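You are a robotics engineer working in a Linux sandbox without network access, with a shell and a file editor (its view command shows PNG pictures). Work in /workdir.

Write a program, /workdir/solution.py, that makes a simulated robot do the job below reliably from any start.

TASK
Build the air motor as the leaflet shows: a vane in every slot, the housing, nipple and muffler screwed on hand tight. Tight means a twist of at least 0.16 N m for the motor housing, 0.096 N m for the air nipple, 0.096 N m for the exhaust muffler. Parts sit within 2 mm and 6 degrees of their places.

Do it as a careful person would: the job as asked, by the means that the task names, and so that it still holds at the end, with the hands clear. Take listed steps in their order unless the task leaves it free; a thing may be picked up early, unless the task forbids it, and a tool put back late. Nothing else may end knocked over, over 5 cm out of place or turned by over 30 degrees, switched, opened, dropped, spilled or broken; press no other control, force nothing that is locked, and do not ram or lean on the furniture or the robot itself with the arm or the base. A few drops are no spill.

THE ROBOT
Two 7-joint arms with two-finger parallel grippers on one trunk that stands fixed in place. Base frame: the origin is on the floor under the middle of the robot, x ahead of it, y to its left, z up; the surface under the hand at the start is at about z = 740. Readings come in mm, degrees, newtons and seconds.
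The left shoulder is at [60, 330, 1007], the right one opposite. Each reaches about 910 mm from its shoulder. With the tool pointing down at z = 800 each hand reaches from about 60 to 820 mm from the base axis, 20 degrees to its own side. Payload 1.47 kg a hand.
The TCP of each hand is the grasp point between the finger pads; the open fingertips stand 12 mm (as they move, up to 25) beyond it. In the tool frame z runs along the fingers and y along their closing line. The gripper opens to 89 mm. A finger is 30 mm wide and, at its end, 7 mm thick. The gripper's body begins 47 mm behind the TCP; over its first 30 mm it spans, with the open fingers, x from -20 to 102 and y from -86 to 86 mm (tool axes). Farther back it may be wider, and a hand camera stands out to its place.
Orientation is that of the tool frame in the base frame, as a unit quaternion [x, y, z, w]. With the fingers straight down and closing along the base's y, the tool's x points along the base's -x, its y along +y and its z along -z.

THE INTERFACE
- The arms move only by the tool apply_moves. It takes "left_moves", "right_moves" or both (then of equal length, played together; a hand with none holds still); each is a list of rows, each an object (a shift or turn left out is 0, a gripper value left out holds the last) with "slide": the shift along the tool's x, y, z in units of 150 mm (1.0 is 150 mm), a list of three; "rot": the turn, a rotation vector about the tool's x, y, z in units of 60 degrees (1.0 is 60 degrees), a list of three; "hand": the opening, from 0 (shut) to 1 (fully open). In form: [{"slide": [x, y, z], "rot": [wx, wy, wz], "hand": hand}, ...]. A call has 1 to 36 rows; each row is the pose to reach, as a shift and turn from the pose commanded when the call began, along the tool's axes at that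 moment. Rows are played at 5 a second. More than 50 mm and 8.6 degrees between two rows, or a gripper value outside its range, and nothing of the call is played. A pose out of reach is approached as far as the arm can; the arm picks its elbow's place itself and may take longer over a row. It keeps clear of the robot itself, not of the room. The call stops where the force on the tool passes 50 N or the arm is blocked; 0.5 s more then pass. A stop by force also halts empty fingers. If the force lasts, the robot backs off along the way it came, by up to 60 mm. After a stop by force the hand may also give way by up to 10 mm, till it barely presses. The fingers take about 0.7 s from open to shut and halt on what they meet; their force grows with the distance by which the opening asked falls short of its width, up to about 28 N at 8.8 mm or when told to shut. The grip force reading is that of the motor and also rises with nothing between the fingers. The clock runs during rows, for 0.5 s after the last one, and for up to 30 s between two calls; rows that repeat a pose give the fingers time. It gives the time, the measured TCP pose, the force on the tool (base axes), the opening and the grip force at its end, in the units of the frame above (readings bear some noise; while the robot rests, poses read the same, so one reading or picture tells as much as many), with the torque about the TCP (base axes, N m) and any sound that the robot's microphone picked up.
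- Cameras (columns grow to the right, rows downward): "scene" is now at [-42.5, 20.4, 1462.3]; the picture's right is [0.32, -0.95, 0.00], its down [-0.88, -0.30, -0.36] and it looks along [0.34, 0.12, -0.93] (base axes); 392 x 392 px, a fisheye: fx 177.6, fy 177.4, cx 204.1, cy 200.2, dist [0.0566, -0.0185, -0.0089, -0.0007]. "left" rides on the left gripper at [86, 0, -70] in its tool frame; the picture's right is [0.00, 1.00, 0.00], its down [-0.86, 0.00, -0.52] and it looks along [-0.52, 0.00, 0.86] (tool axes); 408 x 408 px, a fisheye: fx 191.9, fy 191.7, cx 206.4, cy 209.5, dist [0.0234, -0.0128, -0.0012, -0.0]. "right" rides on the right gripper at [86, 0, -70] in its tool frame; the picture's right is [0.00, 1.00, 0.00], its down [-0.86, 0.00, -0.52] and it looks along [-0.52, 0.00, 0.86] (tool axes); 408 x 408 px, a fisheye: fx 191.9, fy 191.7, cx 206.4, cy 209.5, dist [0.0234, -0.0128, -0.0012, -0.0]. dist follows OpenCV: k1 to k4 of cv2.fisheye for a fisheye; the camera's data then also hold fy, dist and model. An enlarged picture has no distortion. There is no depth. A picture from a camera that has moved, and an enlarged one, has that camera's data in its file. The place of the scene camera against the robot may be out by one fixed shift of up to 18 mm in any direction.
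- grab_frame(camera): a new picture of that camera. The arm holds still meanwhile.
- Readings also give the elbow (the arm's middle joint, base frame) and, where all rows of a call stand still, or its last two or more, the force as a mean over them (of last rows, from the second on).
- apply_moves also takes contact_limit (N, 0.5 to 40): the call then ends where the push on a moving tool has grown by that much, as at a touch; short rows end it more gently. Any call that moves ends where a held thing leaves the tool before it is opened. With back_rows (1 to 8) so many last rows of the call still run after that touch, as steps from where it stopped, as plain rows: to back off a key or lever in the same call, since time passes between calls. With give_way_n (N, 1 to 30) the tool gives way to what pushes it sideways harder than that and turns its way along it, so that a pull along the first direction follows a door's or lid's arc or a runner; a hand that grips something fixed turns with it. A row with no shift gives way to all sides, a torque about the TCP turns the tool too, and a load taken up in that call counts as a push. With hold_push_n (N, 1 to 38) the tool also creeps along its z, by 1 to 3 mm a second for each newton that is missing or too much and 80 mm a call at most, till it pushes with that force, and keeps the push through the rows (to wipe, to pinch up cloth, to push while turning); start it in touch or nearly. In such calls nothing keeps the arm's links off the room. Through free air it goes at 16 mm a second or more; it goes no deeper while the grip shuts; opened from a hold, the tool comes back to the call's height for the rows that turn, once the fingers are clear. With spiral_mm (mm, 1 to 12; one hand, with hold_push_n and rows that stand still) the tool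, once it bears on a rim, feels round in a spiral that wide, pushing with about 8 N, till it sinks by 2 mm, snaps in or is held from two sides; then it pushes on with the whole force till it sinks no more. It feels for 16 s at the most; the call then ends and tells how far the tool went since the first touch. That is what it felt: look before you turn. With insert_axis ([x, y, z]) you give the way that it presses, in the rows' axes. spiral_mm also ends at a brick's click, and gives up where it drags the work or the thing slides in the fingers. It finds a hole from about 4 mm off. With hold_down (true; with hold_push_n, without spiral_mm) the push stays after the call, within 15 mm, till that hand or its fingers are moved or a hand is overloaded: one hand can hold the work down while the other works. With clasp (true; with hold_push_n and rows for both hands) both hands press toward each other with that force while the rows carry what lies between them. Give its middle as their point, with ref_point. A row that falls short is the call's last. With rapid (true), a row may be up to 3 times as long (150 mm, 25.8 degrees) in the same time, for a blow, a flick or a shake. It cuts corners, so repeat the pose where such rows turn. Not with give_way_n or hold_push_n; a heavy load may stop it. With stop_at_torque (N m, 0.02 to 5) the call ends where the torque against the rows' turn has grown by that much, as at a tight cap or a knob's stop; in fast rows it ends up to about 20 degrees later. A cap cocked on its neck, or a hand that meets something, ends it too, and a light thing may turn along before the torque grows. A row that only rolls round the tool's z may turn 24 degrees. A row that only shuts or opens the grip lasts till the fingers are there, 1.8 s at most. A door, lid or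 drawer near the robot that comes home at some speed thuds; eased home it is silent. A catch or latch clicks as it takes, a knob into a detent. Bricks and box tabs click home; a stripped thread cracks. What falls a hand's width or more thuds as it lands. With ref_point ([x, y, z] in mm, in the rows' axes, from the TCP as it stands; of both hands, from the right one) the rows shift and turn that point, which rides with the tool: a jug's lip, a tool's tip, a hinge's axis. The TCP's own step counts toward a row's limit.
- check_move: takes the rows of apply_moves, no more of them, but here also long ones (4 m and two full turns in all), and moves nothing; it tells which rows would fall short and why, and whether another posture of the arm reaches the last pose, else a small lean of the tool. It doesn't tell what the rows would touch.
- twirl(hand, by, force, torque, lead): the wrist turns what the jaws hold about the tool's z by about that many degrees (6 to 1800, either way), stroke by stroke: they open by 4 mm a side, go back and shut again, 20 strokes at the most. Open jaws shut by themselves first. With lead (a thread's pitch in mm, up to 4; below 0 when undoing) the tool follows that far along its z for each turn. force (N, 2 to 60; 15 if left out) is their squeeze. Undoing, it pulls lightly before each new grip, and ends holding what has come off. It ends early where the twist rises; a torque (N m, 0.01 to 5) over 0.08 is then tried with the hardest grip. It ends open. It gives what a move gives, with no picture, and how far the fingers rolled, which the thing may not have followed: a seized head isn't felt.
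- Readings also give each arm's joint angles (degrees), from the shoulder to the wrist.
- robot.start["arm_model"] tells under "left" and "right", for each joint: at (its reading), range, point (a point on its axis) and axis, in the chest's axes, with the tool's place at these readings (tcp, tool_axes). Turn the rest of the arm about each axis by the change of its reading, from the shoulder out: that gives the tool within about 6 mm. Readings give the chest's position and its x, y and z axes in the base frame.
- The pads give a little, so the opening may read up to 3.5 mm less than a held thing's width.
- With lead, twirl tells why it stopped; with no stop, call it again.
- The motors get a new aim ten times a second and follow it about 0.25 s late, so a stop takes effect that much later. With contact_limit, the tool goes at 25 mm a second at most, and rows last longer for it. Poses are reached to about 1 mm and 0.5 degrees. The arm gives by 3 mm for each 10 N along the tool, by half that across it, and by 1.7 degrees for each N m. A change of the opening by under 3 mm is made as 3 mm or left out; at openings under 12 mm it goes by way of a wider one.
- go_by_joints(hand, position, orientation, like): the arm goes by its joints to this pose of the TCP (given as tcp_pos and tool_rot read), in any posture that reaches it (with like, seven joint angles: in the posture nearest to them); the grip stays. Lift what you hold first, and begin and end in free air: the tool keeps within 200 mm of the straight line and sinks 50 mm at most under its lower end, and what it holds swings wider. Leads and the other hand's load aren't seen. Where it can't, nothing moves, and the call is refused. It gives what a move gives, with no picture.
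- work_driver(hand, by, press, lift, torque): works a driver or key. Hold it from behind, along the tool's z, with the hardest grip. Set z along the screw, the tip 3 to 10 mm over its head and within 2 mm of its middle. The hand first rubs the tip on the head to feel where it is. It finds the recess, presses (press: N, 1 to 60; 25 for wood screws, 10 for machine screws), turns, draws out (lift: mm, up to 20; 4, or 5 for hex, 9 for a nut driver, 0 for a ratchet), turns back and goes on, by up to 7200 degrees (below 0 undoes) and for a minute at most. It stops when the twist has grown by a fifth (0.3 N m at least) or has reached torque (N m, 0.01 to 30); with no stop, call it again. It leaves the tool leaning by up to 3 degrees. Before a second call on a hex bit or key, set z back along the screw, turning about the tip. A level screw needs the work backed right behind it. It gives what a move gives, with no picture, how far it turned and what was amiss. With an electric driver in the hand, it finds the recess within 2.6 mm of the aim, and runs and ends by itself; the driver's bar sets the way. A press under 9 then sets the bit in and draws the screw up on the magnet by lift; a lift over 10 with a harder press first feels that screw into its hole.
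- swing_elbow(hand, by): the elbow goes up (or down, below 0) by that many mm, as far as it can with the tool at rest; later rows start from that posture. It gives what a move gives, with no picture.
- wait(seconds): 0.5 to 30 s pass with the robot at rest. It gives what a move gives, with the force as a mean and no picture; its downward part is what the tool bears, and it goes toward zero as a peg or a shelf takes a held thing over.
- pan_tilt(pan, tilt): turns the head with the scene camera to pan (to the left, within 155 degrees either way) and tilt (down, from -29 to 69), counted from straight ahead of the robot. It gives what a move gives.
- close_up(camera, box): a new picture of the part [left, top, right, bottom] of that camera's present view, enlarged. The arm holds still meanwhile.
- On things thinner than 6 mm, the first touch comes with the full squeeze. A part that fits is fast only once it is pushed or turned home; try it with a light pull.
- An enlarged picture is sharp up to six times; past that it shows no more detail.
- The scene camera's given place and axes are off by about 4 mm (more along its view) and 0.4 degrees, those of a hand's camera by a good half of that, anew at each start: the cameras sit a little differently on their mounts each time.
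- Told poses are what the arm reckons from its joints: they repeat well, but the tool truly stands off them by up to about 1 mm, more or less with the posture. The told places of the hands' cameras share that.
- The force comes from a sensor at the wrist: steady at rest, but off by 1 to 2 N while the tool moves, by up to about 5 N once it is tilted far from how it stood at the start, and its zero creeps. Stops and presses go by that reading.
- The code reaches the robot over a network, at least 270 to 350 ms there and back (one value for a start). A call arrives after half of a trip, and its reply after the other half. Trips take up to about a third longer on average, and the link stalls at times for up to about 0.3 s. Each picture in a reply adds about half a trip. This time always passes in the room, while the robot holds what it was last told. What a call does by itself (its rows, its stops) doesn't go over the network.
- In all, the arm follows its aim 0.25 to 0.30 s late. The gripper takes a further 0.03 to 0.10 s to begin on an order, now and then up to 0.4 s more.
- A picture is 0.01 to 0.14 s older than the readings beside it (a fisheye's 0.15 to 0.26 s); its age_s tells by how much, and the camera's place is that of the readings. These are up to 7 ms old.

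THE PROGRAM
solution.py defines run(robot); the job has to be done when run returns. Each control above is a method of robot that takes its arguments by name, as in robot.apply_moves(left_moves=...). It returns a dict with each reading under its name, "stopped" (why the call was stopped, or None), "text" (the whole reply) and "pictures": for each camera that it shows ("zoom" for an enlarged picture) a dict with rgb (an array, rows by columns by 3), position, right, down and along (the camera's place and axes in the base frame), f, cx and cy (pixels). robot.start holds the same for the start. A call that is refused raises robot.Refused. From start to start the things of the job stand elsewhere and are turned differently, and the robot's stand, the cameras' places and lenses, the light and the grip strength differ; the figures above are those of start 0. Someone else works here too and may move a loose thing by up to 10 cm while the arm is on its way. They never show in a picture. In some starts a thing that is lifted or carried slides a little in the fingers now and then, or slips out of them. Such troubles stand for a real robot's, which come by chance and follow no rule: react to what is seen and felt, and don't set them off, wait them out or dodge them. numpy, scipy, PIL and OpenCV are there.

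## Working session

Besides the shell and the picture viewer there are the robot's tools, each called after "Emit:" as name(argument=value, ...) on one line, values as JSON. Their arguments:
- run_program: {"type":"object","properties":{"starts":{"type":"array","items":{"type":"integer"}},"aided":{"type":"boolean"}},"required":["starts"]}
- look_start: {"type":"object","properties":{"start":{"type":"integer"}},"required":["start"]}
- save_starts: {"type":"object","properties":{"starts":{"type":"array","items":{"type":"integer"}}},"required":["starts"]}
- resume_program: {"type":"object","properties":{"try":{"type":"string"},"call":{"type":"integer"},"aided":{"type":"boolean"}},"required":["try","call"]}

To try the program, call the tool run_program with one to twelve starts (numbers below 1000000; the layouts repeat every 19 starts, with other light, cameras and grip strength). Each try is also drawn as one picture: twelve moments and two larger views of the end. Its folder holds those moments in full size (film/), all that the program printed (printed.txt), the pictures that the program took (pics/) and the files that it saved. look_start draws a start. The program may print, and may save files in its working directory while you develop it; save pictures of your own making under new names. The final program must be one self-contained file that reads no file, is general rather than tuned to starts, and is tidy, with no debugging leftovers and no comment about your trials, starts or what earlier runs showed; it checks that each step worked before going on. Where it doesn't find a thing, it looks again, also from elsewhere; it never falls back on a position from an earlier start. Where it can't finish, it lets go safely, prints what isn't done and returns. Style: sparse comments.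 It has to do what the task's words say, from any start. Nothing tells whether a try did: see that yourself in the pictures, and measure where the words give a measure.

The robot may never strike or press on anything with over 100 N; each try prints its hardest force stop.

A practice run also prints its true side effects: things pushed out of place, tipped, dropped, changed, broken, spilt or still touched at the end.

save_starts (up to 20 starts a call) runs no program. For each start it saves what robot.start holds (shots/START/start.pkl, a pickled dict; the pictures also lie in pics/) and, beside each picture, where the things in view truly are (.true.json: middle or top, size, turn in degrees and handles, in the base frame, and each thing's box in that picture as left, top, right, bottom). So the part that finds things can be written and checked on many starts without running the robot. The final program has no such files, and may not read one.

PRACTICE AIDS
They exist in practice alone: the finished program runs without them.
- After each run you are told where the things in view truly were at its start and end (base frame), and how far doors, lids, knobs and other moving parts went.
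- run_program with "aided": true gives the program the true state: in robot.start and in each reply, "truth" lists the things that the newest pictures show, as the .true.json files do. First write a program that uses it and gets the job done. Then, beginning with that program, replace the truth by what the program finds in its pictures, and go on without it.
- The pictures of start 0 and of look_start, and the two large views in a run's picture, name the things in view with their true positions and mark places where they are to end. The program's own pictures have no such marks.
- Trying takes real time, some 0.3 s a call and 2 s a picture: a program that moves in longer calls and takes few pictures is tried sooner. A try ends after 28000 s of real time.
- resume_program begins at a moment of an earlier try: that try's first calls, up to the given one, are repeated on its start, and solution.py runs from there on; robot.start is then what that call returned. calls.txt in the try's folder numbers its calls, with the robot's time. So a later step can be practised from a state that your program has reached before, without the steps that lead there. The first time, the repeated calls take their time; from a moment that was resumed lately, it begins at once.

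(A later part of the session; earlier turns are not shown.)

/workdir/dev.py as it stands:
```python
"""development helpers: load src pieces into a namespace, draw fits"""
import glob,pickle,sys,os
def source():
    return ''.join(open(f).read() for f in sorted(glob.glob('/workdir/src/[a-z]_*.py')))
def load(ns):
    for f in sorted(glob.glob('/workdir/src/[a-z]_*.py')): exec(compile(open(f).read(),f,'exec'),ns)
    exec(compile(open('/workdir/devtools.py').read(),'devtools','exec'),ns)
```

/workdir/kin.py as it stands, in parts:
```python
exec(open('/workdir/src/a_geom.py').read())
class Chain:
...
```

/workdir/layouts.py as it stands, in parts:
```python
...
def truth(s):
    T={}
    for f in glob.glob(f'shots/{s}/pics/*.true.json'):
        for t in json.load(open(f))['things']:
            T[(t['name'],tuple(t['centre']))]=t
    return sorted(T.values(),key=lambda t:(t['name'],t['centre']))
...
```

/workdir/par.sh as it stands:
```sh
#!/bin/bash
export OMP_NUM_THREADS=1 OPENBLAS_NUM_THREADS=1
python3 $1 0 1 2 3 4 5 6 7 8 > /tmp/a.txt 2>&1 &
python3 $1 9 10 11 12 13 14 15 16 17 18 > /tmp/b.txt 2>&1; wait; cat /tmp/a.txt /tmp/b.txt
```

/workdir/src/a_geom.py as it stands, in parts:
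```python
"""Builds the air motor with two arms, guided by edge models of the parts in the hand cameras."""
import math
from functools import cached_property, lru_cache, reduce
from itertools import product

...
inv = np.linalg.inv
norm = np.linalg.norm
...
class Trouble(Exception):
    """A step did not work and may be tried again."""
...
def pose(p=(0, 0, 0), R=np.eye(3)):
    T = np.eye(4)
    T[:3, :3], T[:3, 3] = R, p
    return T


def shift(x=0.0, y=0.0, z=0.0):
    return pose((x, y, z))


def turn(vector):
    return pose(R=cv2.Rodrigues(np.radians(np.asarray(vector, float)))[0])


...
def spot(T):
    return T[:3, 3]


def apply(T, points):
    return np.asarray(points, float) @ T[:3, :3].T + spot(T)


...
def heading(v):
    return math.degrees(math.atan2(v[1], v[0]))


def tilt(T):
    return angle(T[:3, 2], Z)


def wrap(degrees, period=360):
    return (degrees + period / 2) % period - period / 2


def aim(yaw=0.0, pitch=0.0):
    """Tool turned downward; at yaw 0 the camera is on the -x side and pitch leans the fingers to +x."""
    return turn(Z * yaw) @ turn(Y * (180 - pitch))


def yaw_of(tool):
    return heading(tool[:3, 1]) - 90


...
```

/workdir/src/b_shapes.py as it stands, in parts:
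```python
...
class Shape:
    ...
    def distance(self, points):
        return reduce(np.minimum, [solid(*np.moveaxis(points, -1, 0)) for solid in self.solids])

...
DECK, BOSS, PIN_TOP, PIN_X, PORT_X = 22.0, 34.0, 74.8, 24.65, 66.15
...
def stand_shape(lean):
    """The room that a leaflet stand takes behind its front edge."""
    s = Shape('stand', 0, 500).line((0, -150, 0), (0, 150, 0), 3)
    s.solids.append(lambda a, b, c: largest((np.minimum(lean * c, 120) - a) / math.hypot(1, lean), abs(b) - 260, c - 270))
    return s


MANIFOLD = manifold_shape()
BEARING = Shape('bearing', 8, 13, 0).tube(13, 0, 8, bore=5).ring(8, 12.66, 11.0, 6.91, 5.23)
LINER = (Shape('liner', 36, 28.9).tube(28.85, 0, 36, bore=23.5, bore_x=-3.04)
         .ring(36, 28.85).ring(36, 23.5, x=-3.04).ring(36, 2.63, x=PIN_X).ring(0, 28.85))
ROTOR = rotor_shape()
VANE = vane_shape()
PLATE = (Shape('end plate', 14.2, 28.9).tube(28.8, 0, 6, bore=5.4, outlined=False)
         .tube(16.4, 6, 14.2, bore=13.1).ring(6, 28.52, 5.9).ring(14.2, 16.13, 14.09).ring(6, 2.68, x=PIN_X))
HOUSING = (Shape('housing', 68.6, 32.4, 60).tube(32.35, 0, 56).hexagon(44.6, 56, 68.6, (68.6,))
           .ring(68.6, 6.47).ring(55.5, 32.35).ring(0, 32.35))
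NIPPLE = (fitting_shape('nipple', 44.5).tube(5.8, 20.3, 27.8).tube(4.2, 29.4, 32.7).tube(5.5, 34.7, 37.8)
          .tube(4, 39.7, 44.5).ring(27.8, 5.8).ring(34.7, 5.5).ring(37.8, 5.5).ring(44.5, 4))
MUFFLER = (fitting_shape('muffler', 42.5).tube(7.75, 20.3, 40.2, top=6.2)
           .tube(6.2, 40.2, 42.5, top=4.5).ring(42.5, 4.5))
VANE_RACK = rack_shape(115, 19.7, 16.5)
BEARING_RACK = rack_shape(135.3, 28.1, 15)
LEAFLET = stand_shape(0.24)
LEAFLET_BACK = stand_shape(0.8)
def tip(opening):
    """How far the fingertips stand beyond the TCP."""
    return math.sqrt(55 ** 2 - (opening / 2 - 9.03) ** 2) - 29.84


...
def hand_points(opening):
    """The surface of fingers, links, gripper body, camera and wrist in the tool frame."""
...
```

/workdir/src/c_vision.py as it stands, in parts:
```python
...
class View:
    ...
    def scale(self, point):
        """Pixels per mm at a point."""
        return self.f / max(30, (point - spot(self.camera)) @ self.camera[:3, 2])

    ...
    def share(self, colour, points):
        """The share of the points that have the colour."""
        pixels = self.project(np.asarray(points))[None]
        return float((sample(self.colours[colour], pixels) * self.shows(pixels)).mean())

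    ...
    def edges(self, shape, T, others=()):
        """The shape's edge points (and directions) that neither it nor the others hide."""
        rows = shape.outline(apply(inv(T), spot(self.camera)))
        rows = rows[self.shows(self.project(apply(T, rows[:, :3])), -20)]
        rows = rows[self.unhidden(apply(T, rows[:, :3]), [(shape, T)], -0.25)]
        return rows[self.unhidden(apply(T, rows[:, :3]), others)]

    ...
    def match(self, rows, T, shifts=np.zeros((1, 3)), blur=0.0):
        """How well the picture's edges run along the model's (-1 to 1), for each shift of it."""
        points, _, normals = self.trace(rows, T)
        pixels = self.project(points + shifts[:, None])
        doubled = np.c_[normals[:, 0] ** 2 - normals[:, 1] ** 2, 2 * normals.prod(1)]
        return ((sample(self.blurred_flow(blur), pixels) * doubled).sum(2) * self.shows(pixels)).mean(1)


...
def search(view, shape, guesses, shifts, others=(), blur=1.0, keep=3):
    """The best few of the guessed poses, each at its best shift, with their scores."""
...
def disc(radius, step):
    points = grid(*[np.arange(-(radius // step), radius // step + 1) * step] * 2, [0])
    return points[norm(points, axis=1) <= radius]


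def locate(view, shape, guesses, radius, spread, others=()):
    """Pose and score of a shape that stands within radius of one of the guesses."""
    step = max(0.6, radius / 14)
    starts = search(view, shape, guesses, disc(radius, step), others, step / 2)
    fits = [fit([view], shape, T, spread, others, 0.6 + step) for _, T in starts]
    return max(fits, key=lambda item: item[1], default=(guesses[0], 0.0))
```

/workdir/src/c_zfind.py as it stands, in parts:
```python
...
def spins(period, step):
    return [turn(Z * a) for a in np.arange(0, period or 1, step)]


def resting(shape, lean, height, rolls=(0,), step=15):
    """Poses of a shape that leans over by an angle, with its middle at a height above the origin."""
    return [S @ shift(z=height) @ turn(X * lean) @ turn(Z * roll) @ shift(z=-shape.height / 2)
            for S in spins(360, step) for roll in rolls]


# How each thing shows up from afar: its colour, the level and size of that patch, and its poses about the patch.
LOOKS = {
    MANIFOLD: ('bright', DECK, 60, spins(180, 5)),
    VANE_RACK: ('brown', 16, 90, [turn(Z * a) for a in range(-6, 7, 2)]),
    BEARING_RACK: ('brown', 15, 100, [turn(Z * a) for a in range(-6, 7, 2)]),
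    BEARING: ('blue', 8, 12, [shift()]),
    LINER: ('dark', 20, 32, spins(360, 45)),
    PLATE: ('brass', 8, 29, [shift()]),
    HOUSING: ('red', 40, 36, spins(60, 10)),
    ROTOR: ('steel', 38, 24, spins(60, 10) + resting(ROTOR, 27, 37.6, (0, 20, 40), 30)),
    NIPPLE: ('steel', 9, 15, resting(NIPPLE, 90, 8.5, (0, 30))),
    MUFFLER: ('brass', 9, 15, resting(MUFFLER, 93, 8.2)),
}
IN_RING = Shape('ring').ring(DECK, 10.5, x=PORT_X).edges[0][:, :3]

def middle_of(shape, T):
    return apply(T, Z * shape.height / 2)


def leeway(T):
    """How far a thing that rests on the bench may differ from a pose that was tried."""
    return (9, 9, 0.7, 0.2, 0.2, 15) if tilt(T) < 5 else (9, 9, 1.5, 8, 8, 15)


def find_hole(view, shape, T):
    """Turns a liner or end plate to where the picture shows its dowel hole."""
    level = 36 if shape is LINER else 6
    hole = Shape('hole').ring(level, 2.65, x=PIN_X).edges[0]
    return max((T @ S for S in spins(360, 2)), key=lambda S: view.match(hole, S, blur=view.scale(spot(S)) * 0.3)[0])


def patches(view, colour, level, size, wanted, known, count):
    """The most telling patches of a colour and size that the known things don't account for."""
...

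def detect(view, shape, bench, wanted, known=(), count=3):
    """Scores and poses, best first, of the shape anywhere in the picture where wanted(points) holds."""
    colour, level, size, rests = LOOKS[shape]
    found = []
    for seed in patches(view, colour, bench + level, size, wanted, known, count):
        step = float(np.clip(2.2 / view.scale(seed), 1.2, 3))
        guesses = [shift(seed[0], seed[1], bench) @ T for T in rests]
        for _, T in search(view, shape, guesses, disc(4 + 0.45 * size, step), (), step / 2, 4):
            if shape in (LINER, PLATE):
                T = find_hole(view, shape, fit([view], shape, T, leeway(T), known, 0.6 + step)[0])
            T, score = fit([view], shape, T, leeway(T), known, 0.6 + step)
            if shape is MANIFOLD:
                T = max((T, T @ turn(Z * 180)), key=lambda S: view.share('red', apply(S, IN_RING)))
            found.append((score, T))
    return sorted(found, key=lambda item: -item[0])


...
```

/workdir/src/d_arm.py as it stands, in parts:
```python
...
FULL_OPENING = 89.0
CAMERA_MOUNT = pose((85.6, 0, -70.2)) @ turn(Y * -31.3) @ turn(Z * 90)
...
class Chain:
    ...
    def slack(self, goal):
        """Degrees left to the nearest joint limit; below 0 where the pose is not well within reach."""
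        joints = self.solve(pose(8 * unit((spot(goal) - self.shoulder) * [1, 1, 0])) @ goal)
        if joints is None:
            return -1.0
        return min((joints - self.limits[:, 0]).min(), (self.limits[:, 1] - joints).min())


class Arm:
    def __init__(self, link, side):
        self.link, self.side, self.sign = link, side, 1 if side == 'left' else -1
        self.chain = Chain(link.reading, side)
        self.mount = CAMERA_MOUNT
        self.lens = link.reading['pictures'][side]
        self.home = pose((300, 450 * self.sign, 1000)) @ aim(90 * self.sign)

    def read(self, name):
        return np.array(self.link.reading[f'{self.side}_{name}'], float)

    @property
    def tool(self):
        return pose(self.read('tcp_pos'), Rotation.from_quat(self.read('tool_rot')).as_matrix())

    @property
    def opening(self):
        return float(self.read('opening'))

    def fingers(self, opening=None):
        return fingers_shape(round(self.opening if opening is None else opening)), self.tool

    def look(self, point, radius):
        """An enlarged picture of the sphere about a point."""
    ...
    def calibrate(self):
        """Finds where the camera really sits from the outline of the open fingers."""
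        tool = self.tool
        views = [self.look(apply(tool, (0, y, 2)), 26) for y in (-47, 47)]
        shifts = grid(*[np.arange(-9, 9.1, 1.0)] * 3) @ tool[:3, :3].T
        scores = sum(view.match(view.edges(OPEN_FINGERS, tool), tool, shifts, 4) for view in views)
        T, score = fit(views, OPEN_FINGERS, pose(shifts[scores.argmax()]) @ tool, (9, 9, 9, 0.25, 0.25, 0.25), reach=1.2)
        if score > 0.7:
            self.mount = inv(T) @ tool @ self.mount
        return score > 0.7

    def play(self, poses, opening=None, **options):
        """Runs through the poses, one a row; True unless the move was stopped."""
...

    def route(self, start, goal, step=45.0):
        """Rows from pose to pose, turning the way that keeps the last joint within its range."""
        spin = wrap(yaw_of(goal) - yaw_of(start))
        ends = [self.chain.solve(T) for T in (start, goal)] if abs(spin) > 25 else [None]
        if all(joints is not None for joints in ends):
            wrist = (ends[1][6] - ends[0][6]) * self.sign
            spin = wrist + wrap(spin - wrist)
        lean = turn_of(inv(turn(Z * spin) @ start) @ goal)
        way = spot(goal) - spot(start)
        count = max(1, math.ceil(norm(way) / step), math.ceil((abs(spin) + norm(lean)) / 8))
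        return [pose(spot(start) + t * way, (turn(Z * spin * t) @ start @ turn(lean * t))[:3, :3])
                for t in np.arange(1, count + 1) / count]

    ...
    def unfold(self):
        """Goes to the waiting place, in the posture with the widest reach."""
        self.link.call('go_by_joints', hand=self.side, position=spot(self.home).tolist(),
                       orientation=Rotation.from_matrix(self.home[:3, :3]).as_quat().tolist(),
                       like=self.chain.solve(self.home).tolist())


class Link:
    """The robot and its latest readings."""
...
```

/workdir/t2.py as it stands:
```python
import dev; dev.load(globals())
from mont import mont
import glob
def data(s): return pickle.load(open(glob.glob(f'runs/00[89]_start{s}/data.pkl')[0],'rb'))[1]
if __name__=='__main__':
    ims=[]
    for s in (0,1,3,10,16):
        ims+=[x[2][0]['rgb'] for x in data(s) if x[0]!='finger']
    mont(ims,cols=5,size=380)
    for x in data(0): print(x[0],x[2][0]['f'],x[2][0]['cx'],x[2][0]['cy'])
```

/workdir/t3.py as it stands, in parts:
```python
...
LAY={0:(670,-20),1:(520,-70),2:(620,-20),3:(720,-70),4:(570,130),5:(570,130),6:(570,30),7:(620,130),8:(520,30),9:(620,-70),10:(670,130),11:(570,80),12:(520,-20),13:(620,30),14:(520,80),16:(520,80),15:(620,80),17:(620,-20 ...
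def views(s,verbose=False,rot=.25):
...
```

```bash
cd /workdir && python3 - <<'EOF'
import re
p='src/c_zfind.py'; s=open(p).read()
a=s.index("# How each thing shows up"); b=s.index("IN_RING =")
s=s[:a]+'''# How each thing shows up from afar: its colour, the level and size of that patch, and its poses about the patch.
LOOKS = {
    MANIFOLD: ('bright', DECK, 60, spins(180, 5)),
    VANE_RACK: ('brown', 16, 90, [turn(Z * a) for a in range(-6, 7, 2)]),
    BEARING_RACK: ('brown', 15, 100, [turn(Z * a) for a in range(-6, 7, 2)]),
    HOUSING: ('red', 40, 36, spins(60, 10)),
    PLATE: ('brass', 8, 29, [shift()]),
    LINER: ('dark', 20, 32, spins(360, 45)),
    ROTOR: ('steel', 38, 24, spins(60, 10) + resting(ROTOR, 27, 37.6, (0, 20, 40), 30)),
    MUFFLER: ('brass', 9, 15, resting(MUFFLER, 93, 8.2)),
    NIPPLE: ('steel', 9, 15, resting(NIPPLE, 90, 8.5, (0, 30))),
    BEARING: ('blue', 8, 12, [shift()]),
}
'''+s[b:]
a=s.index("def detect(")
s=s[:a]+'''def recognise(view, shape, seed, radius, known=()):
    """Score and pose of the shape resting within radius of a point of the bench."""
    step = float(np.clip(max(2.2 / view.scale(seed), radius / 16), 1, 4))
    found = [(0.0, pose(seed))]
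    for _, T in search(view, shape, [pose(seed) @ T for T in LOOKS[shape][3]], disc(radius, step), (), step / 2, 5):
        if shape in (LINER, PLATE):
            T = find_hole(view, shape, fit([view], shape, T, leeway(T), known, 0.6 + step)[0])
        T, score = fit([view], shape, T, leeway(T), known, 0.6 + step)
        if shape is MANIFOLD:
            T = max((T, T @ turn(Z * 180)), key=lambda S: view.share('red', apply(S, IN_RING)))
        found.append((score, T))
    return max(found, key=lambda item: item[0])


def detect(view, shape, bench, wanted, known=(), count=3):
    """Scores and poses of what may be the shape, wherever in the picture wanted(points) holds."""
    colour, level, size, _ = LOOKS[shape]
    for x, y, _ in patches(view, colour, bench + level, size, wanted, known, count):
        yield recognise(view, shape, np.array([x, y, bench]), 6 + 0.7 * min(shape.radius, 90), known)


def find_stand(view, shape, near):
    """A leaflet stand by its front edge: the first of the clearest long edges behind the given point."""
    offsets, yaws = np.arange(0, 140.0, 0.5), np.arange(-22, 22.1, 0.5)
    scores = np.array([view.match(shape.edges[0], pose(near) @ turn(Z * yaw), offsets[:, None] * X) for yaw in yaws])
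    first = np.argmax(scores.max(0) > 0.96 * scores.max())
    return scores.max(), pose(near + X * (offsets[first] - 4)) @ turn(Z * yaws[scores[:, first].argmax()])
'''
open(p,'w').write(s)
EOF
cat > t5.py <<'EOF'
from t3 import *
import time,sys
for s in map(int,sys.argv[1:]):
    V=views(s); t=time.time()
    f=list(detect(V[0],MANIFOLD,740,lambda c:(c[...,0]>400)&(c[...,0]<850)&(abs(c[...,1]-30)<250),count=4))
    o=f'{s} '+' '.join(f'{sc:.2f} {(spot(M)[:2]-LAY[s]).round()} h{heading(M[:3,0]):.0f};' for sc,M in f)+f' {time.time()-t:.1f}s'; m=LAY[s]
    for sh,sg,v in((LEAFLET,1,V[2]),(LEAFLET_BACK,-1,V[4])):
        sc,T=find_stand(v,sh,np.array([m[0]+50,m[1]+sg*240,740])); o+=f' st {sc:.2f} {T[0,3]-m[0]:.0f}/{heading(T[:3,0]):.0f}'
    print(o,flush=True)
EOF
./par.sh t5.py
```

```text
0 0.88 [-0.  1.] h90; 0.11 [ 25. 289.] h90; 0.15 [-157.  223.] h45; 0.16 [-172.  -16.] h-0; 2.4s st 0.79 150/1 st 0.95 107/0
1 0.88 [1. 0.] h90; 0.21 [187.  97.] h15; 0.23 [220. 270.] h33; 0.20 [  2. 132.] h-90; 2.4s st 0.99 76/3 st 0.92 106/-0
2 0.90 [-1. -0.] h90; 0.30 [133. 109.] h74; 0.16 [ 22. 245.] h114; 0.24 [154. 224.] h-105; 1.9s st 0.97 120/-10 st 0.86 105/0
3 0.88 [-2. -2.] h90; 0.20 [ 16. 292.] h-8; 0.18 [ 73. 287.] h157; 0.20 [-175.  229.] h0; 2.0s st 0.80 148/2 st 0.94 106/0
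4 0.23 [219. 103.] h80; 0.26 [-62.  90.] h-23; 0.81 [ 0. -0.] h90; 0.20 [ -54. -213.] h1; 2.0s st 0.98 82/-8 st 0.92 105/0
5 0.27 [190.  29.] h154; 0.25 [ -48. -297.] h24; 0.79 [-0. -1.] h90; 0.27 [-104.  124.] h85; 1.9s st 0.99 69/6 st 0.92 106/0
6 0.24 [193.  63.] h163; 0.87 [0. 1.] h90; 0.18 [ -48. -185.] h154; 0.17 [-32. 141.] h3; 2.2s st 0.94 136/-16 st 0.90 109/-0
7 0.79 [-0. -3.] h90; 0.16 [-109. -261.] h-1; 0.24 [-66. -65.] h-3; 0.28 [225.  13.] h29; 2.4s st 0.91 138/-1 st 0.95 106/0
8 0.23 [209. 132.] h39; 0.22 [ -34. -225.] h134; 0.87 [1. 0.] h90; 0.17 [-16. 130.] h-75; 2.4s st 0.97 102/6 st 0.90 107/0
9 0.86 [ 0. -1.] h90; 0.13 [ 28. 270.] h16; 0.28 [158.  74.] h76; 0.14 [-220.  297.] h177; 2.4s st 0.93 152/-10 st 0.92 106/0
10 0.82 [-1. -1.] h90; 0.15 [-141. -225.] h-131; 0.23 [-184.   35.] h26; 0.24 [-150.   80.] h50; 2.4s st 0.97 124/1 st 0.93 106/-0
11 0.30 [188.  59.] h83; 0.23 [ -48. -241.] h24; 0.80 [ 0. -1.] h90; 0.31 [  18. -283.] h96; 2.1s st 0.84 144/3 st 0.95 106/0
12 0.21 [212.  79.] h5; 0.91 [0. 1.] h90; 0.14 [-55. 189.] h91; 0.19 [320. 275.] h-130; 2.1s st 0.97 121/-7 st 0.93 105/0
13 0.24 [156.  65.] h170; 0.88 [-1.  1.] h90; 0.15 [-115. -182.] h118; 0.16 [-113.  202.] h99; 2.1s st 0.97 101/-10 st 0.93 105/0
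14 0.28 [216.  95.] h20; 0.26 [ -46. -197.] h99; 0.19 [-54. 127.] h170; 0.81 [-1.  0.] h90; 2.1s st 0.96 94/8 st 0.93 106/0
15 0.85 [1. 1.] h90; 0.08 [-109. -278.] h-0; 0.17 [  9. 134.] h-97; 0.26 [239.  53.] h178; 2.3s st 0.85 146/-2 st 0.96 106/0
16 0.20 [256. 119.] h158; 0.15 [-51. 126.] h170; 0.22 [ -44. -113.] h46; 0.82 [1. 0.] h90; 2.5s st 0.98 96/8 st 0.97 106/0
17 0.84 [0. 0.] h90; 0.20 [ 48. 275.] h104; 0.22 [235.  32.] h167; 0.12 [-170. -111.] h-5; 2.6s st 0.97 85/-0 st 0.86 108/0
18 0.88 [ 2. -1.] h90; 0.21 [-134. -216.] h68; 0.18 [-126.   74.] h119; 1.8s st 0.94 138/-6 st 0.94 106/0
```

```bash
cd /workdir && python3 - <<'EOF'
p='src/d_arm.py'; s=open(p).read()
s=s.replace('''    @property
    def opening(self):''','''    frame = tool

    @property
    def opening(self):''')
s=s.replace('''        self.mount = CAMERA_MOUNT
''','''        self.mount, self.calibrated = CAMERA_MOUNT, False
''')
s=s.replace('''            self.mount = inv(T) @ tool @ self.mount
        return score > 0.7
''','''            self.mount, self.calibrated = inv(T) @ tool @ self.mount, True
''')
open(p,'w').write(s)
EOF
cat > src/e_cell.py <<'EOF'


# ---------------------------------------------------------------- the bench and what is on it

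SAFE_HEIGHT = 125.0
SURE = 0.52
LOOSE_PARTS = (HOUSING, PLATE, LINER, ROTOR, MUFFLER, NIPPLE)


class Thing:
    """A shape at a pose; it moves along with its carrier, be that the manifold or a hand."""

    def __init__(self, shape, T, carrier=None):
        self.shape = shape
        self.put(T, carrier)

    def put(self, T, carrier=None):
        self.carrier, self.local = carrier, inv(carrier.frame) @ T if carrier else T

    @property
    def frame(self):
        return self.carrier.frame @ self.local if self.carrier else self.local

    @property
    def middle(self):
        return middle_of(self.shape, self.frame)


class Cell:
    """The arms, what they have seen on the bench, and the way between those things."""

    def __init__(self, robot):
        self.link = Link(robot)
        self.arms = [Arm(self.link, side) for side in ('left', 'right')]
        self.bench, self.things = 740.0, []

    def all(self, shape):
        return [thing for thing in self.things if thing.shape is shape]

    def the(self, shape):
        return self.all(shape)[0]

    def others(self, *skip):
        return [(thing.shape, thing.frame) for thing in self.things if thing not in skip]

    def room(self, points, others):
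        """How far each point is from the nearest of the others, up to 30 mm."""
        gaps = np.full(points.shape[:-1], 30.0)
        for shape, T in others:
            near = norm(points - middle_of(shape, T), axis=-1) < math.hypot(shape.radius, shape.height / 2) + 45
            if near.any():
                gaps[near] = np.minimum(gaps[near], shape.distance(apply(inv(T), points[near])))
        return gaps

    def clearance(self, tools, opening, others):
        """For each tool pose the hand's gap to the others and to the bench; farther back it needs more."""
        hand = hand_points(round(opening))
        allowance = np.interp(-hand[:, 2], (-5, 25, 110), (0, 3, 8))
        points = np.array([apply(tool, hand) for tool in tools])
        return (self.room(points, others) - allowance).min(1), (points[..., 2] - self.bench - allowance).min(1)

    def travel(self, arm, goal, opening=None):
        """Goes up, across and down to a tool pose, with the other arm out of the way."""
        for other in self.arms:
            if other is not arm and norm(spot(other.tool) - spot(other.home)) > 20:
                self.transit(other, other.home)
        self.transit(arm, goal, opening)

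    def transit(self, arm, goal, opening=None):
        load = [thing for thing in self.things if thing.carrier is arm]
        ends = [apply(thing.local, [(0, 0, -5), (0, 0, thing.shape.height)]) for thing in load]
        outline = np.vstack([hand_points(20), *ends])

        def raised(T):
            return shift(z=max(0, self.bench + SAFE_HEIGHT - apply(T, outline)[:, 2].min())) @ T

        start, end = raised(arm.tool), raised(goal)
        stands = [(shape, T) for shape, T in self.others() if shape in (LEAFLET, LEAFLET_BACK)]
        for back in (0, 40, 90, 150, 220):
            way = [start, shift(-back) @ start, shift(-back) @ end, end]
            rows = arm.route(*way[1:3])
            free = self.clearance(rows, FULL_OPENING, stands)[0].min() > 12
            if free and all(arm.chain.slack(T) > 0 for T in rows[::3]):
                break
        rows = sum((arm.route(a, b) for a, b in zip(way, way[1:]) if not np.allclose(a, b)), [])
        rise = arm.route(arm.tool, start, 25)
        if opening is not None and rise:
            arm.go(rise)
            rise = []
        arm.go(rise + rows + arm.route(end, goal, 25) + [goal] * 2, opening)

    def see(self, arm, thing, radius=8.0, spread=None, guesses=(np.eye(4),)):
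        """Looks at a thing where it should be, and corrects its pose; False where it isn't there."""
        shape, T = thing.shape, thing.frame
        view = arm.look(thing.middle, math.hypot(shape.radius, shape.height / 3) + radius + 3)
        others = self.others(thing) + [arm.fingers()]
        T, score = locate(view, shape, [T @ S for S in guesses], radius, spread or leeway(T), others)
        note('see', view, thing, T, score, others)
        if score > SURE:
            thing.put(T, thing.carrier)
        return score > SURE

    def see_held(self, arm, part):
        """Measures how a part sits in the fingers; False where it isn't there."""
        shape, T, axes = part.shape, part.frame, arm.tool[:3, :3]
        view = arm.look(part.middle, math.hypot(shape.radius, shape.height / 2) + 8)
        others, spread = [arm.fingers()], (1.5, 1, 0.6, 0.7, 1.5, 1)
        T, score = max((fit([view], shape, T, spread, others, reach, axes=axes) for reach in (1, 2.5)),
                       key=lambda item: item[1])
        note('held', view, part, T, score, others)
        if score > 0.4:
            part.put(T, arm)
        return score > 0.4

    def on_bench(self, points):
        """Which points lie on the part of the bench where the motor's parts can be."""
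        off = points - spot(self.the(MANIFOLD).frame)
        return (off[..., 0] > -280) & (abs(off[..., 1]) < 540)

    def stations(self):
        """Hands and poses from which the bench around the manifold can be seen."""
        x, y, _ = spot(self.the(MANIFOLD).frame)
        places = [(arm, -55, dy) for arm in self.arms for dy in (320, 80)]
        places += [(arm, dx, dy) for arm in self.arms[::-1] for dx, dy in ((-150, -20), (-150, 200), (-100, 400))]
        return [(arm, shift(x + dx, y + dy * arm.sign, self.bench + 245) @ aim(90 * arm.sign)) for arm, dx, dy in places]

    def overview(self, arm, station, radius=215):
        self.travel(arm, station, FULL_OPENING)
        if not arm.calibrated:
            arm.calibrate()
        return arm.look(np.r_[spot(station)[:2] + (10, 0), self.bench], radius)

    def pick_out(self, arm, view, shape, known, wanted=None, count=3):
        """The pose of a shape in an overview, checked in a picture of its own; None where it isn't seen."""
        known = known + [arm.fingers()]
        for score, T in detect(view, shape, self.bench, wanted or self.on_bench, known, count):
            if shape in LOOSE_PARTS and score > (0.1 if shape is NIPPLE else 0.25):
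                seed = np.r_[middle_of(shape, T)[:2], self.bench]
                close = arm.look(middle_of(shape, T), shape.radius + shape.height / 3 + 25)
                score, T = recognise(close, shape, seed, 22, known)
                note('confirm', close, Thing(shape, T), T, score, known)
            if score > SURE:
                return T
        return None

    def find_manifold(self):
        def ahead(points):
            return (abs(points[..., 0] - 620) < 260) & (abs(points[..., 1]) < 330)

        left, right = self.arms
        for arm, x, y in ((left, 520, -30), (right, 520, 60), (left, 480, 150), (right, 480, -150)):
            view = self.overview(arm, shift(x, y, self.bench + 320) @ aim(90 * arm.sign), 300)
            T = self.pick_out(arm, view, MANIFOLD, [], ahead, 6)
            if T is not None:
                return T
        raise Trouble('the manifold is not to be seen')

    def note_furniture(self, arm, view):
        """Enters the rack and the leaflet stand on an arm's side, and the parts that the rack holds."""
        rack, stand = (VANE_RACK, LEAFLET) if arm.sign > 0 else (BEARING_RACK, LEAFLET_BACK)
        beside = spot(self.the(MANIFOLD).frame) + Y * 240 * arm.sign
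        score, T = find_stand(view, stand, beside + X * 50)
        if not self.all(stand) and score > 0.6:
            self.things.append(Thing(stand, T))
        if not self.all(rack):
            T = self.pick_out(arm, view, rack, self.others(), lambda points: norm(points - beside, axis=-1) < 200)
            if T is not None:
                self.things.append(Thing(rack, T))
                self.things += [Thing(shape, T @ place) for shape, place in RACK_PLACES[rack]]

    def survey(self):
        for arm in self.arms:
            arm.unfold()
        self.things.append(Thing(MANIFOLD, self.find_manifold()))
        for arm, station in self.stations():
            view = self.overview(arm, station)
            self.note_furniture(arm, view)
            for shape in LOOSE_PARTS:
                T = None if self.all(shape) else self.pick_out(arm, view, shape, self.others())
                if T is not None:
                    self.things.append(Thing(shape, T))
            missing = [shape.name for shape in (*LOOSE_PARTS, *RACK_PLACES) if not self.all(shape)]
            if not missing and all(arm.calibrated for arm in self.arms):
                return
        raise Trouble('not found: ' + ', '.join(missing or ['the fingers']))
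EOF
python3 - <<'EOF'
p='/workdir/src/b_shapes.py'; s=open(p).read()
s=s.replace('''LEAFLET = stand_shape(0.24)''','''RACK_PLACES = {VANE_RACK: [(VANE, shift(y=y, z=3.9)) for y in range(-90, 91, 36)],
               BEARING_RACK: [(BEARING, shift(y=y, z=24)) for y in (42.5, -13.5)]}
LEAFLET = stand_shape(0.24)''')
open(p,'w').write(s)
p='/workdir/src/d_arm.py'; s=open(p).read()
s=s.replace('''    def route(self,''','''    def go(self, poses, opening=None):
        if not self.play(poses, opening):
            raise Trouble(f'the {self.side} arm stopped on its way: {self.link.reading["stopped"]}')

    def route(self,''')
open(p,'w').write(s)
EOF
cat > src/f_plan.py <<'EOF'


# ---------------------------------------------------------------- choosing a hand and a grasp

Grasp = namedtuple('Grasp', 'tool width opening cost')
Plan = namedtuple('Plan', 'arm grasp goal')

# Upright parts: the height of the fingertips on the part, its width there, and the opening to come down with.
HOLDS = {BEARING: (3.5, 26, 36), LINER: (16, 57.7, 70), ROTOR: (54, 9.9, 24), VANE: (26, 3, 14),
         PLATE: (7.5, 32.8, 44), HOUSING: (41, 64.7, 78)}
FITTINGS = (NIPPLE, MUFFLER)
LEANS = {0: 0, 15: 8, -15: 8, 30: 20, -30: 20}


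def pinch(point, width, spin, pitch=0.0, along=0.0):
    """Tool pose that has a point between the pads, 5 mm behind their tips and at the given tool x."""
    return pose(point) @ aim(spin, pitch) @ shift(x=-along, z=5 - tip(width))


def upright_grasps(shape):
    level, width, opening = HOLDS[shape]
    for spin, (pitch, cost) in product(range(0, 360, 180 if shape is VANE else 15), LEANS.items()):
        along = -9 if shape is VANE else 9 * np.sign(pitch) * (shape in (BEARING, PLATE))
        yield Grasp(pinch(Z * (level + 5), width, spin, pitch, along), width, opening, cost)


def lying_grasps(shape, T, bench):
    """Grasps of a lying fitting; the leaning ones can stand it on its thread without the fingers being in the way."""
    up = heading(T[2, :3])
    tools = [(pinch(Z * (9.5 + 23 * math.sin(math.radians(lean))), 19, up + 90 + 90 * k, k * lean, -11.5 * k), 19, cost)
             for (lean, cost), k in product({45: 0, 37: 2, 30: 4, 53: 2, 60: 4}.items(), (-1, 1))]
    tools += [(pinch(Z * z, 19, up + 90 + 90 * k, k * 90), 19, -5) for z, k in product((15, 24, 6), (-1, 1))]
    for tool, width, cost in tools:
        lowest = apply(T @ tool, hand_points(width)[FINGERTIPS])[:, 2].min()
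        yield Grasp(inv(T) @ shift(z=bench + 1.5 - lowest) @ T @ tool, width, width + 10, cost)


class Planner:
    """Rates tool poses for the things as they stand now."""

    def __init__(self, cell, *skip):
        self.cell, self.others, self.memory = cell, cell.others(*skip), {}

    def remember(self, rate, tool, detail):
        key = rate.__name__, (np.round(tool * [20, 20, 20, 2]) + 0.0).tobytes(), detail
        if key not in self.memory:
            self.memory[key] = rate(tool, detail)
        return self.memory[key]

    def tightness(self, tool, opening):
        gaps, floor = self.cell.clearance([shift(z=z) @ tool for z in (0, 7, 25, 55, 85)], opening, self.others)
        return 40 / gaps[1:].min() if min(gaps.min(), floor[0]) > 0.7 else math.inf

    def reaches(self, tool, arm):
        return all(arm.chain.slack(shift(z=z) @ tool) > 6 for z in (0, 55))

    def best(self, options):
        """The cheapest of the options (cost, [(tool, opening), ...], result) that some arm can work through."""
        rated = []
        for cost, stops, result in options:
            for tool, opening in stops:
                cost += self.remember(self.tightness, tool, opening) if cost < math.inf else 0
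            if cost < math.inf:
                cost += abs(wrap(yaw_of(stops[0][0]) - yaw_of(stops[-1][0]))) / 90
                rated += [(cost + sum(arm.stretch(tool) for tool, _ in stops) / 80, arm, stops, result)
                          for arm in self.cell.arms]
        for _, arm, stops, result in sorted(rated, key=lambda item: item[0]):
            if all(self.remember(self.reaches, tool, arm) for tool, _ in stops):
                return arm, result
        return None, None

    def carry(self, shape, start, goals):
        """A plan to take a shape from a pose to one of the goals (pose, cost), or None."""
        lying = shape in FITTINGS and tilt(start) > 45
        grasps = lying_grasps(shape, start, self.cell.bench) if lying else upright_grasps(shape)
        arm, choice = self.best((grasp.cost + cost, [(start @ grasp.tool, grasp.opening), (goal @ grasp.tool, grasp.width + 8)],
                                 (grasp, goal)) for grasp in grasps for goal, cost in goals)
        return arm and Plan(arm, *choice)
EOF
python3 - <<'EOF'
p='/workdir/src/d_arm.py'; s=open(p).read()
s=s.replace('''    def fingers(self,''','''    def stretch(self, tool):
        """How far the wrist is from the shoulder at a tool pose."""
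        return norm(apply(tool, Z * -260) - self.chain.shoulder)

    def fingers(self,''')
open(p,'w').write(s)
p='/workdir/src/a_geom.py'; s=open(p).read()
s=s.replace('import math\n','import math\nfrom collections import namedtuple\n')
open(p,'w').write(s)
p='/workdir/src/f_plan.py'; s=open(p).read()
s=s.replace("hand_points(width)[FINGERTIPS]","hand_points(width)[hand_points(width)[:, 2] > 0]")
open(p,'w').write(s)
EOF
cat >> devtools.py <<'EOF'
def note(*a,**k): pass
EOF
cat > fake.py <<'EOF'
"""offline cell built from the truth"""
import dev; dev.load(globals())
from layouts import truth
LAY={0:(670,-20),1:(520,-70),2:(620,-20),3:(720,-70),4:(570,130),5:(570,130),6:(570,30),7:(620,130),8:(520,30),9:(620,-70),10:(670,130),11:(570,80),12:(520,-20),13:(620,30),14:(520,80),16:(520,80),15:(620,80),17:(620,-20),18:(670,80)}
ST=dict(enumerate([(150,1),(76,3),(120,-10),(148,2),(82,-8),(69,6),(136,-16),(138,-1),(102,6),(152,-10),(124,1),(144,3),(121,-7),(101,-10),(94,8),(146,-2),(96,8),(85,0),(138,-6)]))
class R: pass
def cell_of(s,cls=None):
    r=R(); r.start=pickle.load(open(f'/workdir/shots/{s}/start.pkl','rb')); c=(cls or Cell)(r); x,y=LAY[s]
    c.things=[Thing(MANIFOLD,shift(x,y,740)@turn(Z*90)),Thing(LEAFLET,shift(x+ST[s][0],y+240,740)@turn(Z*ST[s][1])),Thing(LEAFLET_BACK,shift(x+106,y-240,740))]
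    for rack,T in((VANE_RACK,shift(x-110,y+245,740)),(BEARING_RACK,shift(x+10,y-255.5,740))):
        c.things+=[Thing(rack,T)]+[Thing(sh,T@p) for sh,p in RACK_PLACES[rack]]
    N={'motor housing':HOUSING,'end plate':PLATE,'cylinder liner':LINER,'exhaust muffler':MUFFLER,'slotted rotor':ROTOR,'air nipple':NIPPLE}
    for t in truth(s):
        sh=N.get(t['name'])
        if sh and not c.all(sh):
            if t['tilt']<5: T=shift(*t['centre'][:2],740)@turn(Z*(t['yaw']+180))
            else: T=shift(*t['centre'][:2],740+(37.6 if sh is ROTOR else 8.5))@turn(Z*t['yaw'])@turn(X*t['tilt'])@shift(z=-sh.height/2)
            c.things.append(Thing(sh,T))
    return c
EOF
cat > t8.py <<'EOF'
from fake import *
import sys,time
def pitch_of(T): return np.degrees(np.arcsin(-T[2,0]))
for s in map(int,sys.argv[1:]):
    c=cell_of(s); M=c.the(MANIFOLD); o=f'{s}:'; t=time.time()
    def do(part,seat,goals,skip=()):
        global o
        p=Planner(c,part,*skip).carry(part.shape,part.frame,[(M.frame@g,k) for g,k in goals])
        if p: a,b=part.frame@p.grasp.tool,p.goal@p.grasp.tool; o+=f' {part.shape.name[:3]} {p.arm.side[0]}{yaw_of(a):.0f}>{yaw_of(b):.0f}/{pitch_of(b):.0f}'
        else: o+=f' {part.shape.name[:3]} NONE'
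        part.put(M.frame@seat if seat is not None else p.goal@shift(z=34.2-(p.goal[2,3]-740)) if p else shift(),M); return p
    sp=lambda T:[(T@S,0) for S in spins(360,15)]
    B=c.all(BEARING)
    do(B[0],shift(z=26),sp(shift(z=32))); do(c.the(LINER),shift(z=34),[(shift(z=34),0)]); do(c.the(ROTOR),shift(z=26.6)@turn(Z*30),sp(shift(z=26.6)))
    slots=[30+60*k for k in range(6)]
    for v in c.all(VANE):
        p=do(v,None,[(turn(Z*a)@shift(x=14.7,z=34.2+d)@turn(Z*f),(d-16)/2) for a in slots for d in(16,20,25) for f in(0,180)])
        if p: h=heading(v.local[:3,3]); slots=[a for a in slots if abs(wrap(a-h))>10]
    do(c.the(PLATE),shift(z=70),[(shift(z=70),0)]); do(B[1],shift(z=76),sp(shift(z=82.2))); do(c.the(HOUSING),shift(z=22),sp(shift(z=30)))
    for sh,k in((NIPPLE,1),(MUFFLER,-1)): do(c.the(sh),shift(k*PORT_X,0,13),sp(shift(k*PORT_X,0,19)))
    print(o,f'{time.time()-t:.0f}s',flush=True)
EOF
./par.sh t8.py
```

```text
0: bea r90>90/0 lin l31>-255/0 rot r-93>-90/0 van l0>-0/0 van l0>-60/0 van r0>60/15 van r0>-240/15 van l-180>-180/-15 van NONE end NONE bea r60>60/0 hou r63>60/0 nip r47>-15/37 muf r-151>30/45 15s
1: bea r90>90/0 lin r-31>90/0 rot r-97>-90/0 van l0>-0/0 van l0>-60/0 van l0>60/0 van l-180>-120/0 van l-180>-240/0 van l-180>-180/-15 end l-33>-255/0 bea r15>15/0 hou r-153>-150/0 nip NONE muf NONE 10s
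2: bea r90>90/0 lin l33>-120/0 rot l-90>-90/0 van l0>-0/0 van l0>-60/0 van l0>60/0 van l-180>-120/0 van l-180>-240/0 van l-180>-180/-15 end l19>-105/0 bea r45>45/0 hou r58>60/0 nip NONE muf r-102>30/45 12s
3: bea r90>90/0 lin r-191>-105/-15 rot r-134>-135/-15 van r0>-0/0 van r0>60/0 van l0>-60/15 van NONE van NONE van NONE end l-119>-255/-30 bea r-165>-165/-15 hou r-166>-165/-15 nip NONE muf NONE 16s
4: bea l90>-240/-15 lin l73>45/0 rot l-1>-0/0 van l-180>-120/0 van l-180>-60/0 van l-180>60/0 van l-180>-0/0 van l-180>-240/0 van NONE end l-56>-45/0 bea r0>-0/0 hou r-49>-45/0 nip r-242>-195/-53 muf r-186>45/45 13s
5: bea l-90>-90/0 lin l-36>-240/0 rot l-91>-90/0 van l-180>-120/0 van l-180>-240/0 van l-180>-60/0 van l-180>60/0 van l0>-0/0 van l-180>-180/-15 end l28>90/0 bea r60>60/0 hou l53>60/0 nip l-93>-195/-53 muf r-89>30/45 13s
6: bea r90>90/0 lin l-142>-240/0 rot r-267>-270/0 van l0>-0/0 van l0>-60/0 van l-180>-120/0 van l-180>-240/0 van l-180>60/0 van NONE end l-35>75/0 bea r60>60/0 hou l-59>-60/0 nip l-182>-75/45 muf r-255>45/45 14s
7: bea l90>90/0 lin l-128>-240/0 rot l-263>-270/0 van l-180>-180/0 van l-180>-120/0 van l-180>-240/0 van l-180>-60/0 van l0>-0/0 van l0>60/0 end l-228>-105/0 bea r30>30/15 hou l-101>-105/0 nip l-151>-75/45 muf l-238>30/45 14s
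8: bea r90>90/0 lin l11>-240/0 rot r-83>-90/0 van l0>-0/0 van l0>-60/0 van l-180>-180/0 van l-180>-120/0 van l-180>-240/0 van l-180>60/0 end l-266>-255/0 bea r60>60/0 hou r8>15/0 nip l-142>-75/45 muf r35>-150/-60 14s
9: bea r90>90/0 lin r-156>90/0 rot r-264>90/0 van l0>-0/0 van l0>-60/0 van l0>60/0 van l-180>-120/0 van r0>-240/15 van l-180>-180/-15 end l11>-75/0 bea r60>60/0 hou r59>60/0 nip r-74>-195/-53 muf NONE 14s
10: bea l90>90/-15 lin l31>-105/0 rot r-141>-135/-15 van l-180>-180/0 van l-180>-120/0 van l-180>-240/0 van l-180>-60/0 van l0>-0/0 van l0>60/0 end l10>90/0 bea NONE hou l-110>-105/0 nip l-153>-75/45 muf r-141>45/45 16s
11: bea r90>90/0 lin l23>75/0 rot r-96>-90/0 van l0>-0/0 van l-180>-180/0 van l-180>-120/0 van l-180>-240/0 van l-180>-60/0 van l0>60/0 end l-84>90/0 bea r0>-0/0 hou l-98>-105/0 nip l-185>-75/45 muf r-58>30/45 13s
12: bea r90>90/0 lin l-74>-255/0 rot r-90>-90/0 van l0>-0/0 van l0>-60/0 van l0>60/0 van l-180>-120/0 van l-180>-240/0 van l-180>-180/-15 end l-244>-105/0 bea r45>45/0 hou r13>15/0 nip r-157>-75/45 muf NONE 13s
13: bea r-255>-255/0 lin l-46>-45/0 rot r-88>-90/0 van l0>-0/0 van l0>-60/0 van l-180>-120/0 van l-180>-240/0 van l-180>60/0 van NONE end l59>-105/0 bea r-255>-255/0 hou l-245>-240/0 nip l-252>-75/45 muf NONE 13s
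14: bea r90>90/0 lin l-201>90/0 rot l88>90/0 van l0>-0/0 van l-180>-180/0 van l-180>-120/0 van l-180>-240/0 van l-180>-60/0 van l0>60/0 end l-254>-75/0 bea r0>-0/0 hou l65>60/0 nip r-264>-195/-53 muf l32>30/45 13s
15: bea r90>90/0 lin l-182>90/0 rot l-86>-90/0 van l0>-0/0 van l-180>-180/0 van l-180>-120/0 van l-180>-240/0 van l-180>-60/0 van l-180>60/0 end l25>75/0 bea r-255>-255/0 hou r61>60/0 nip r-266>-195/-53 muf NONE 12s
16: bea r60>-270/0 lin l-111>90/0 rot r-94>-90/0 van l0>-0/0 van l-180>-180/0 van l-180>-120/0 van l-180>-240/0 van l-180>-60/0 van l0>60/0 end l-120>-255/0 bea r0>-0/0 hou r64>60/0 nip NONE muf NONE 11s
17: bea r90>90/0 lin l-227>90/0 rot r89>-270/0 van l0>-0/0 van l0>-60/0 van l0>60/0 van l-180>-120/0 van l-180>-240/0 van l-180>-180/-15 end l25>-90/0 bea r45>45/0 hou r67>60/0 nip l-259>-75/45 muf r-38>30/45 14s
18: bea r60>75/15 lin l-183>90/0 rot r45>45/15 van l-180>-180/0 van l-180>-120/0 van l-180>-240/0 van l-180>-60/0 van l-180>60/0 van l-180>-0/0 end l-48>-90/0 bea r-150>-150/-15 hou l54>60/0 nip NONE muf NONE 14s
```

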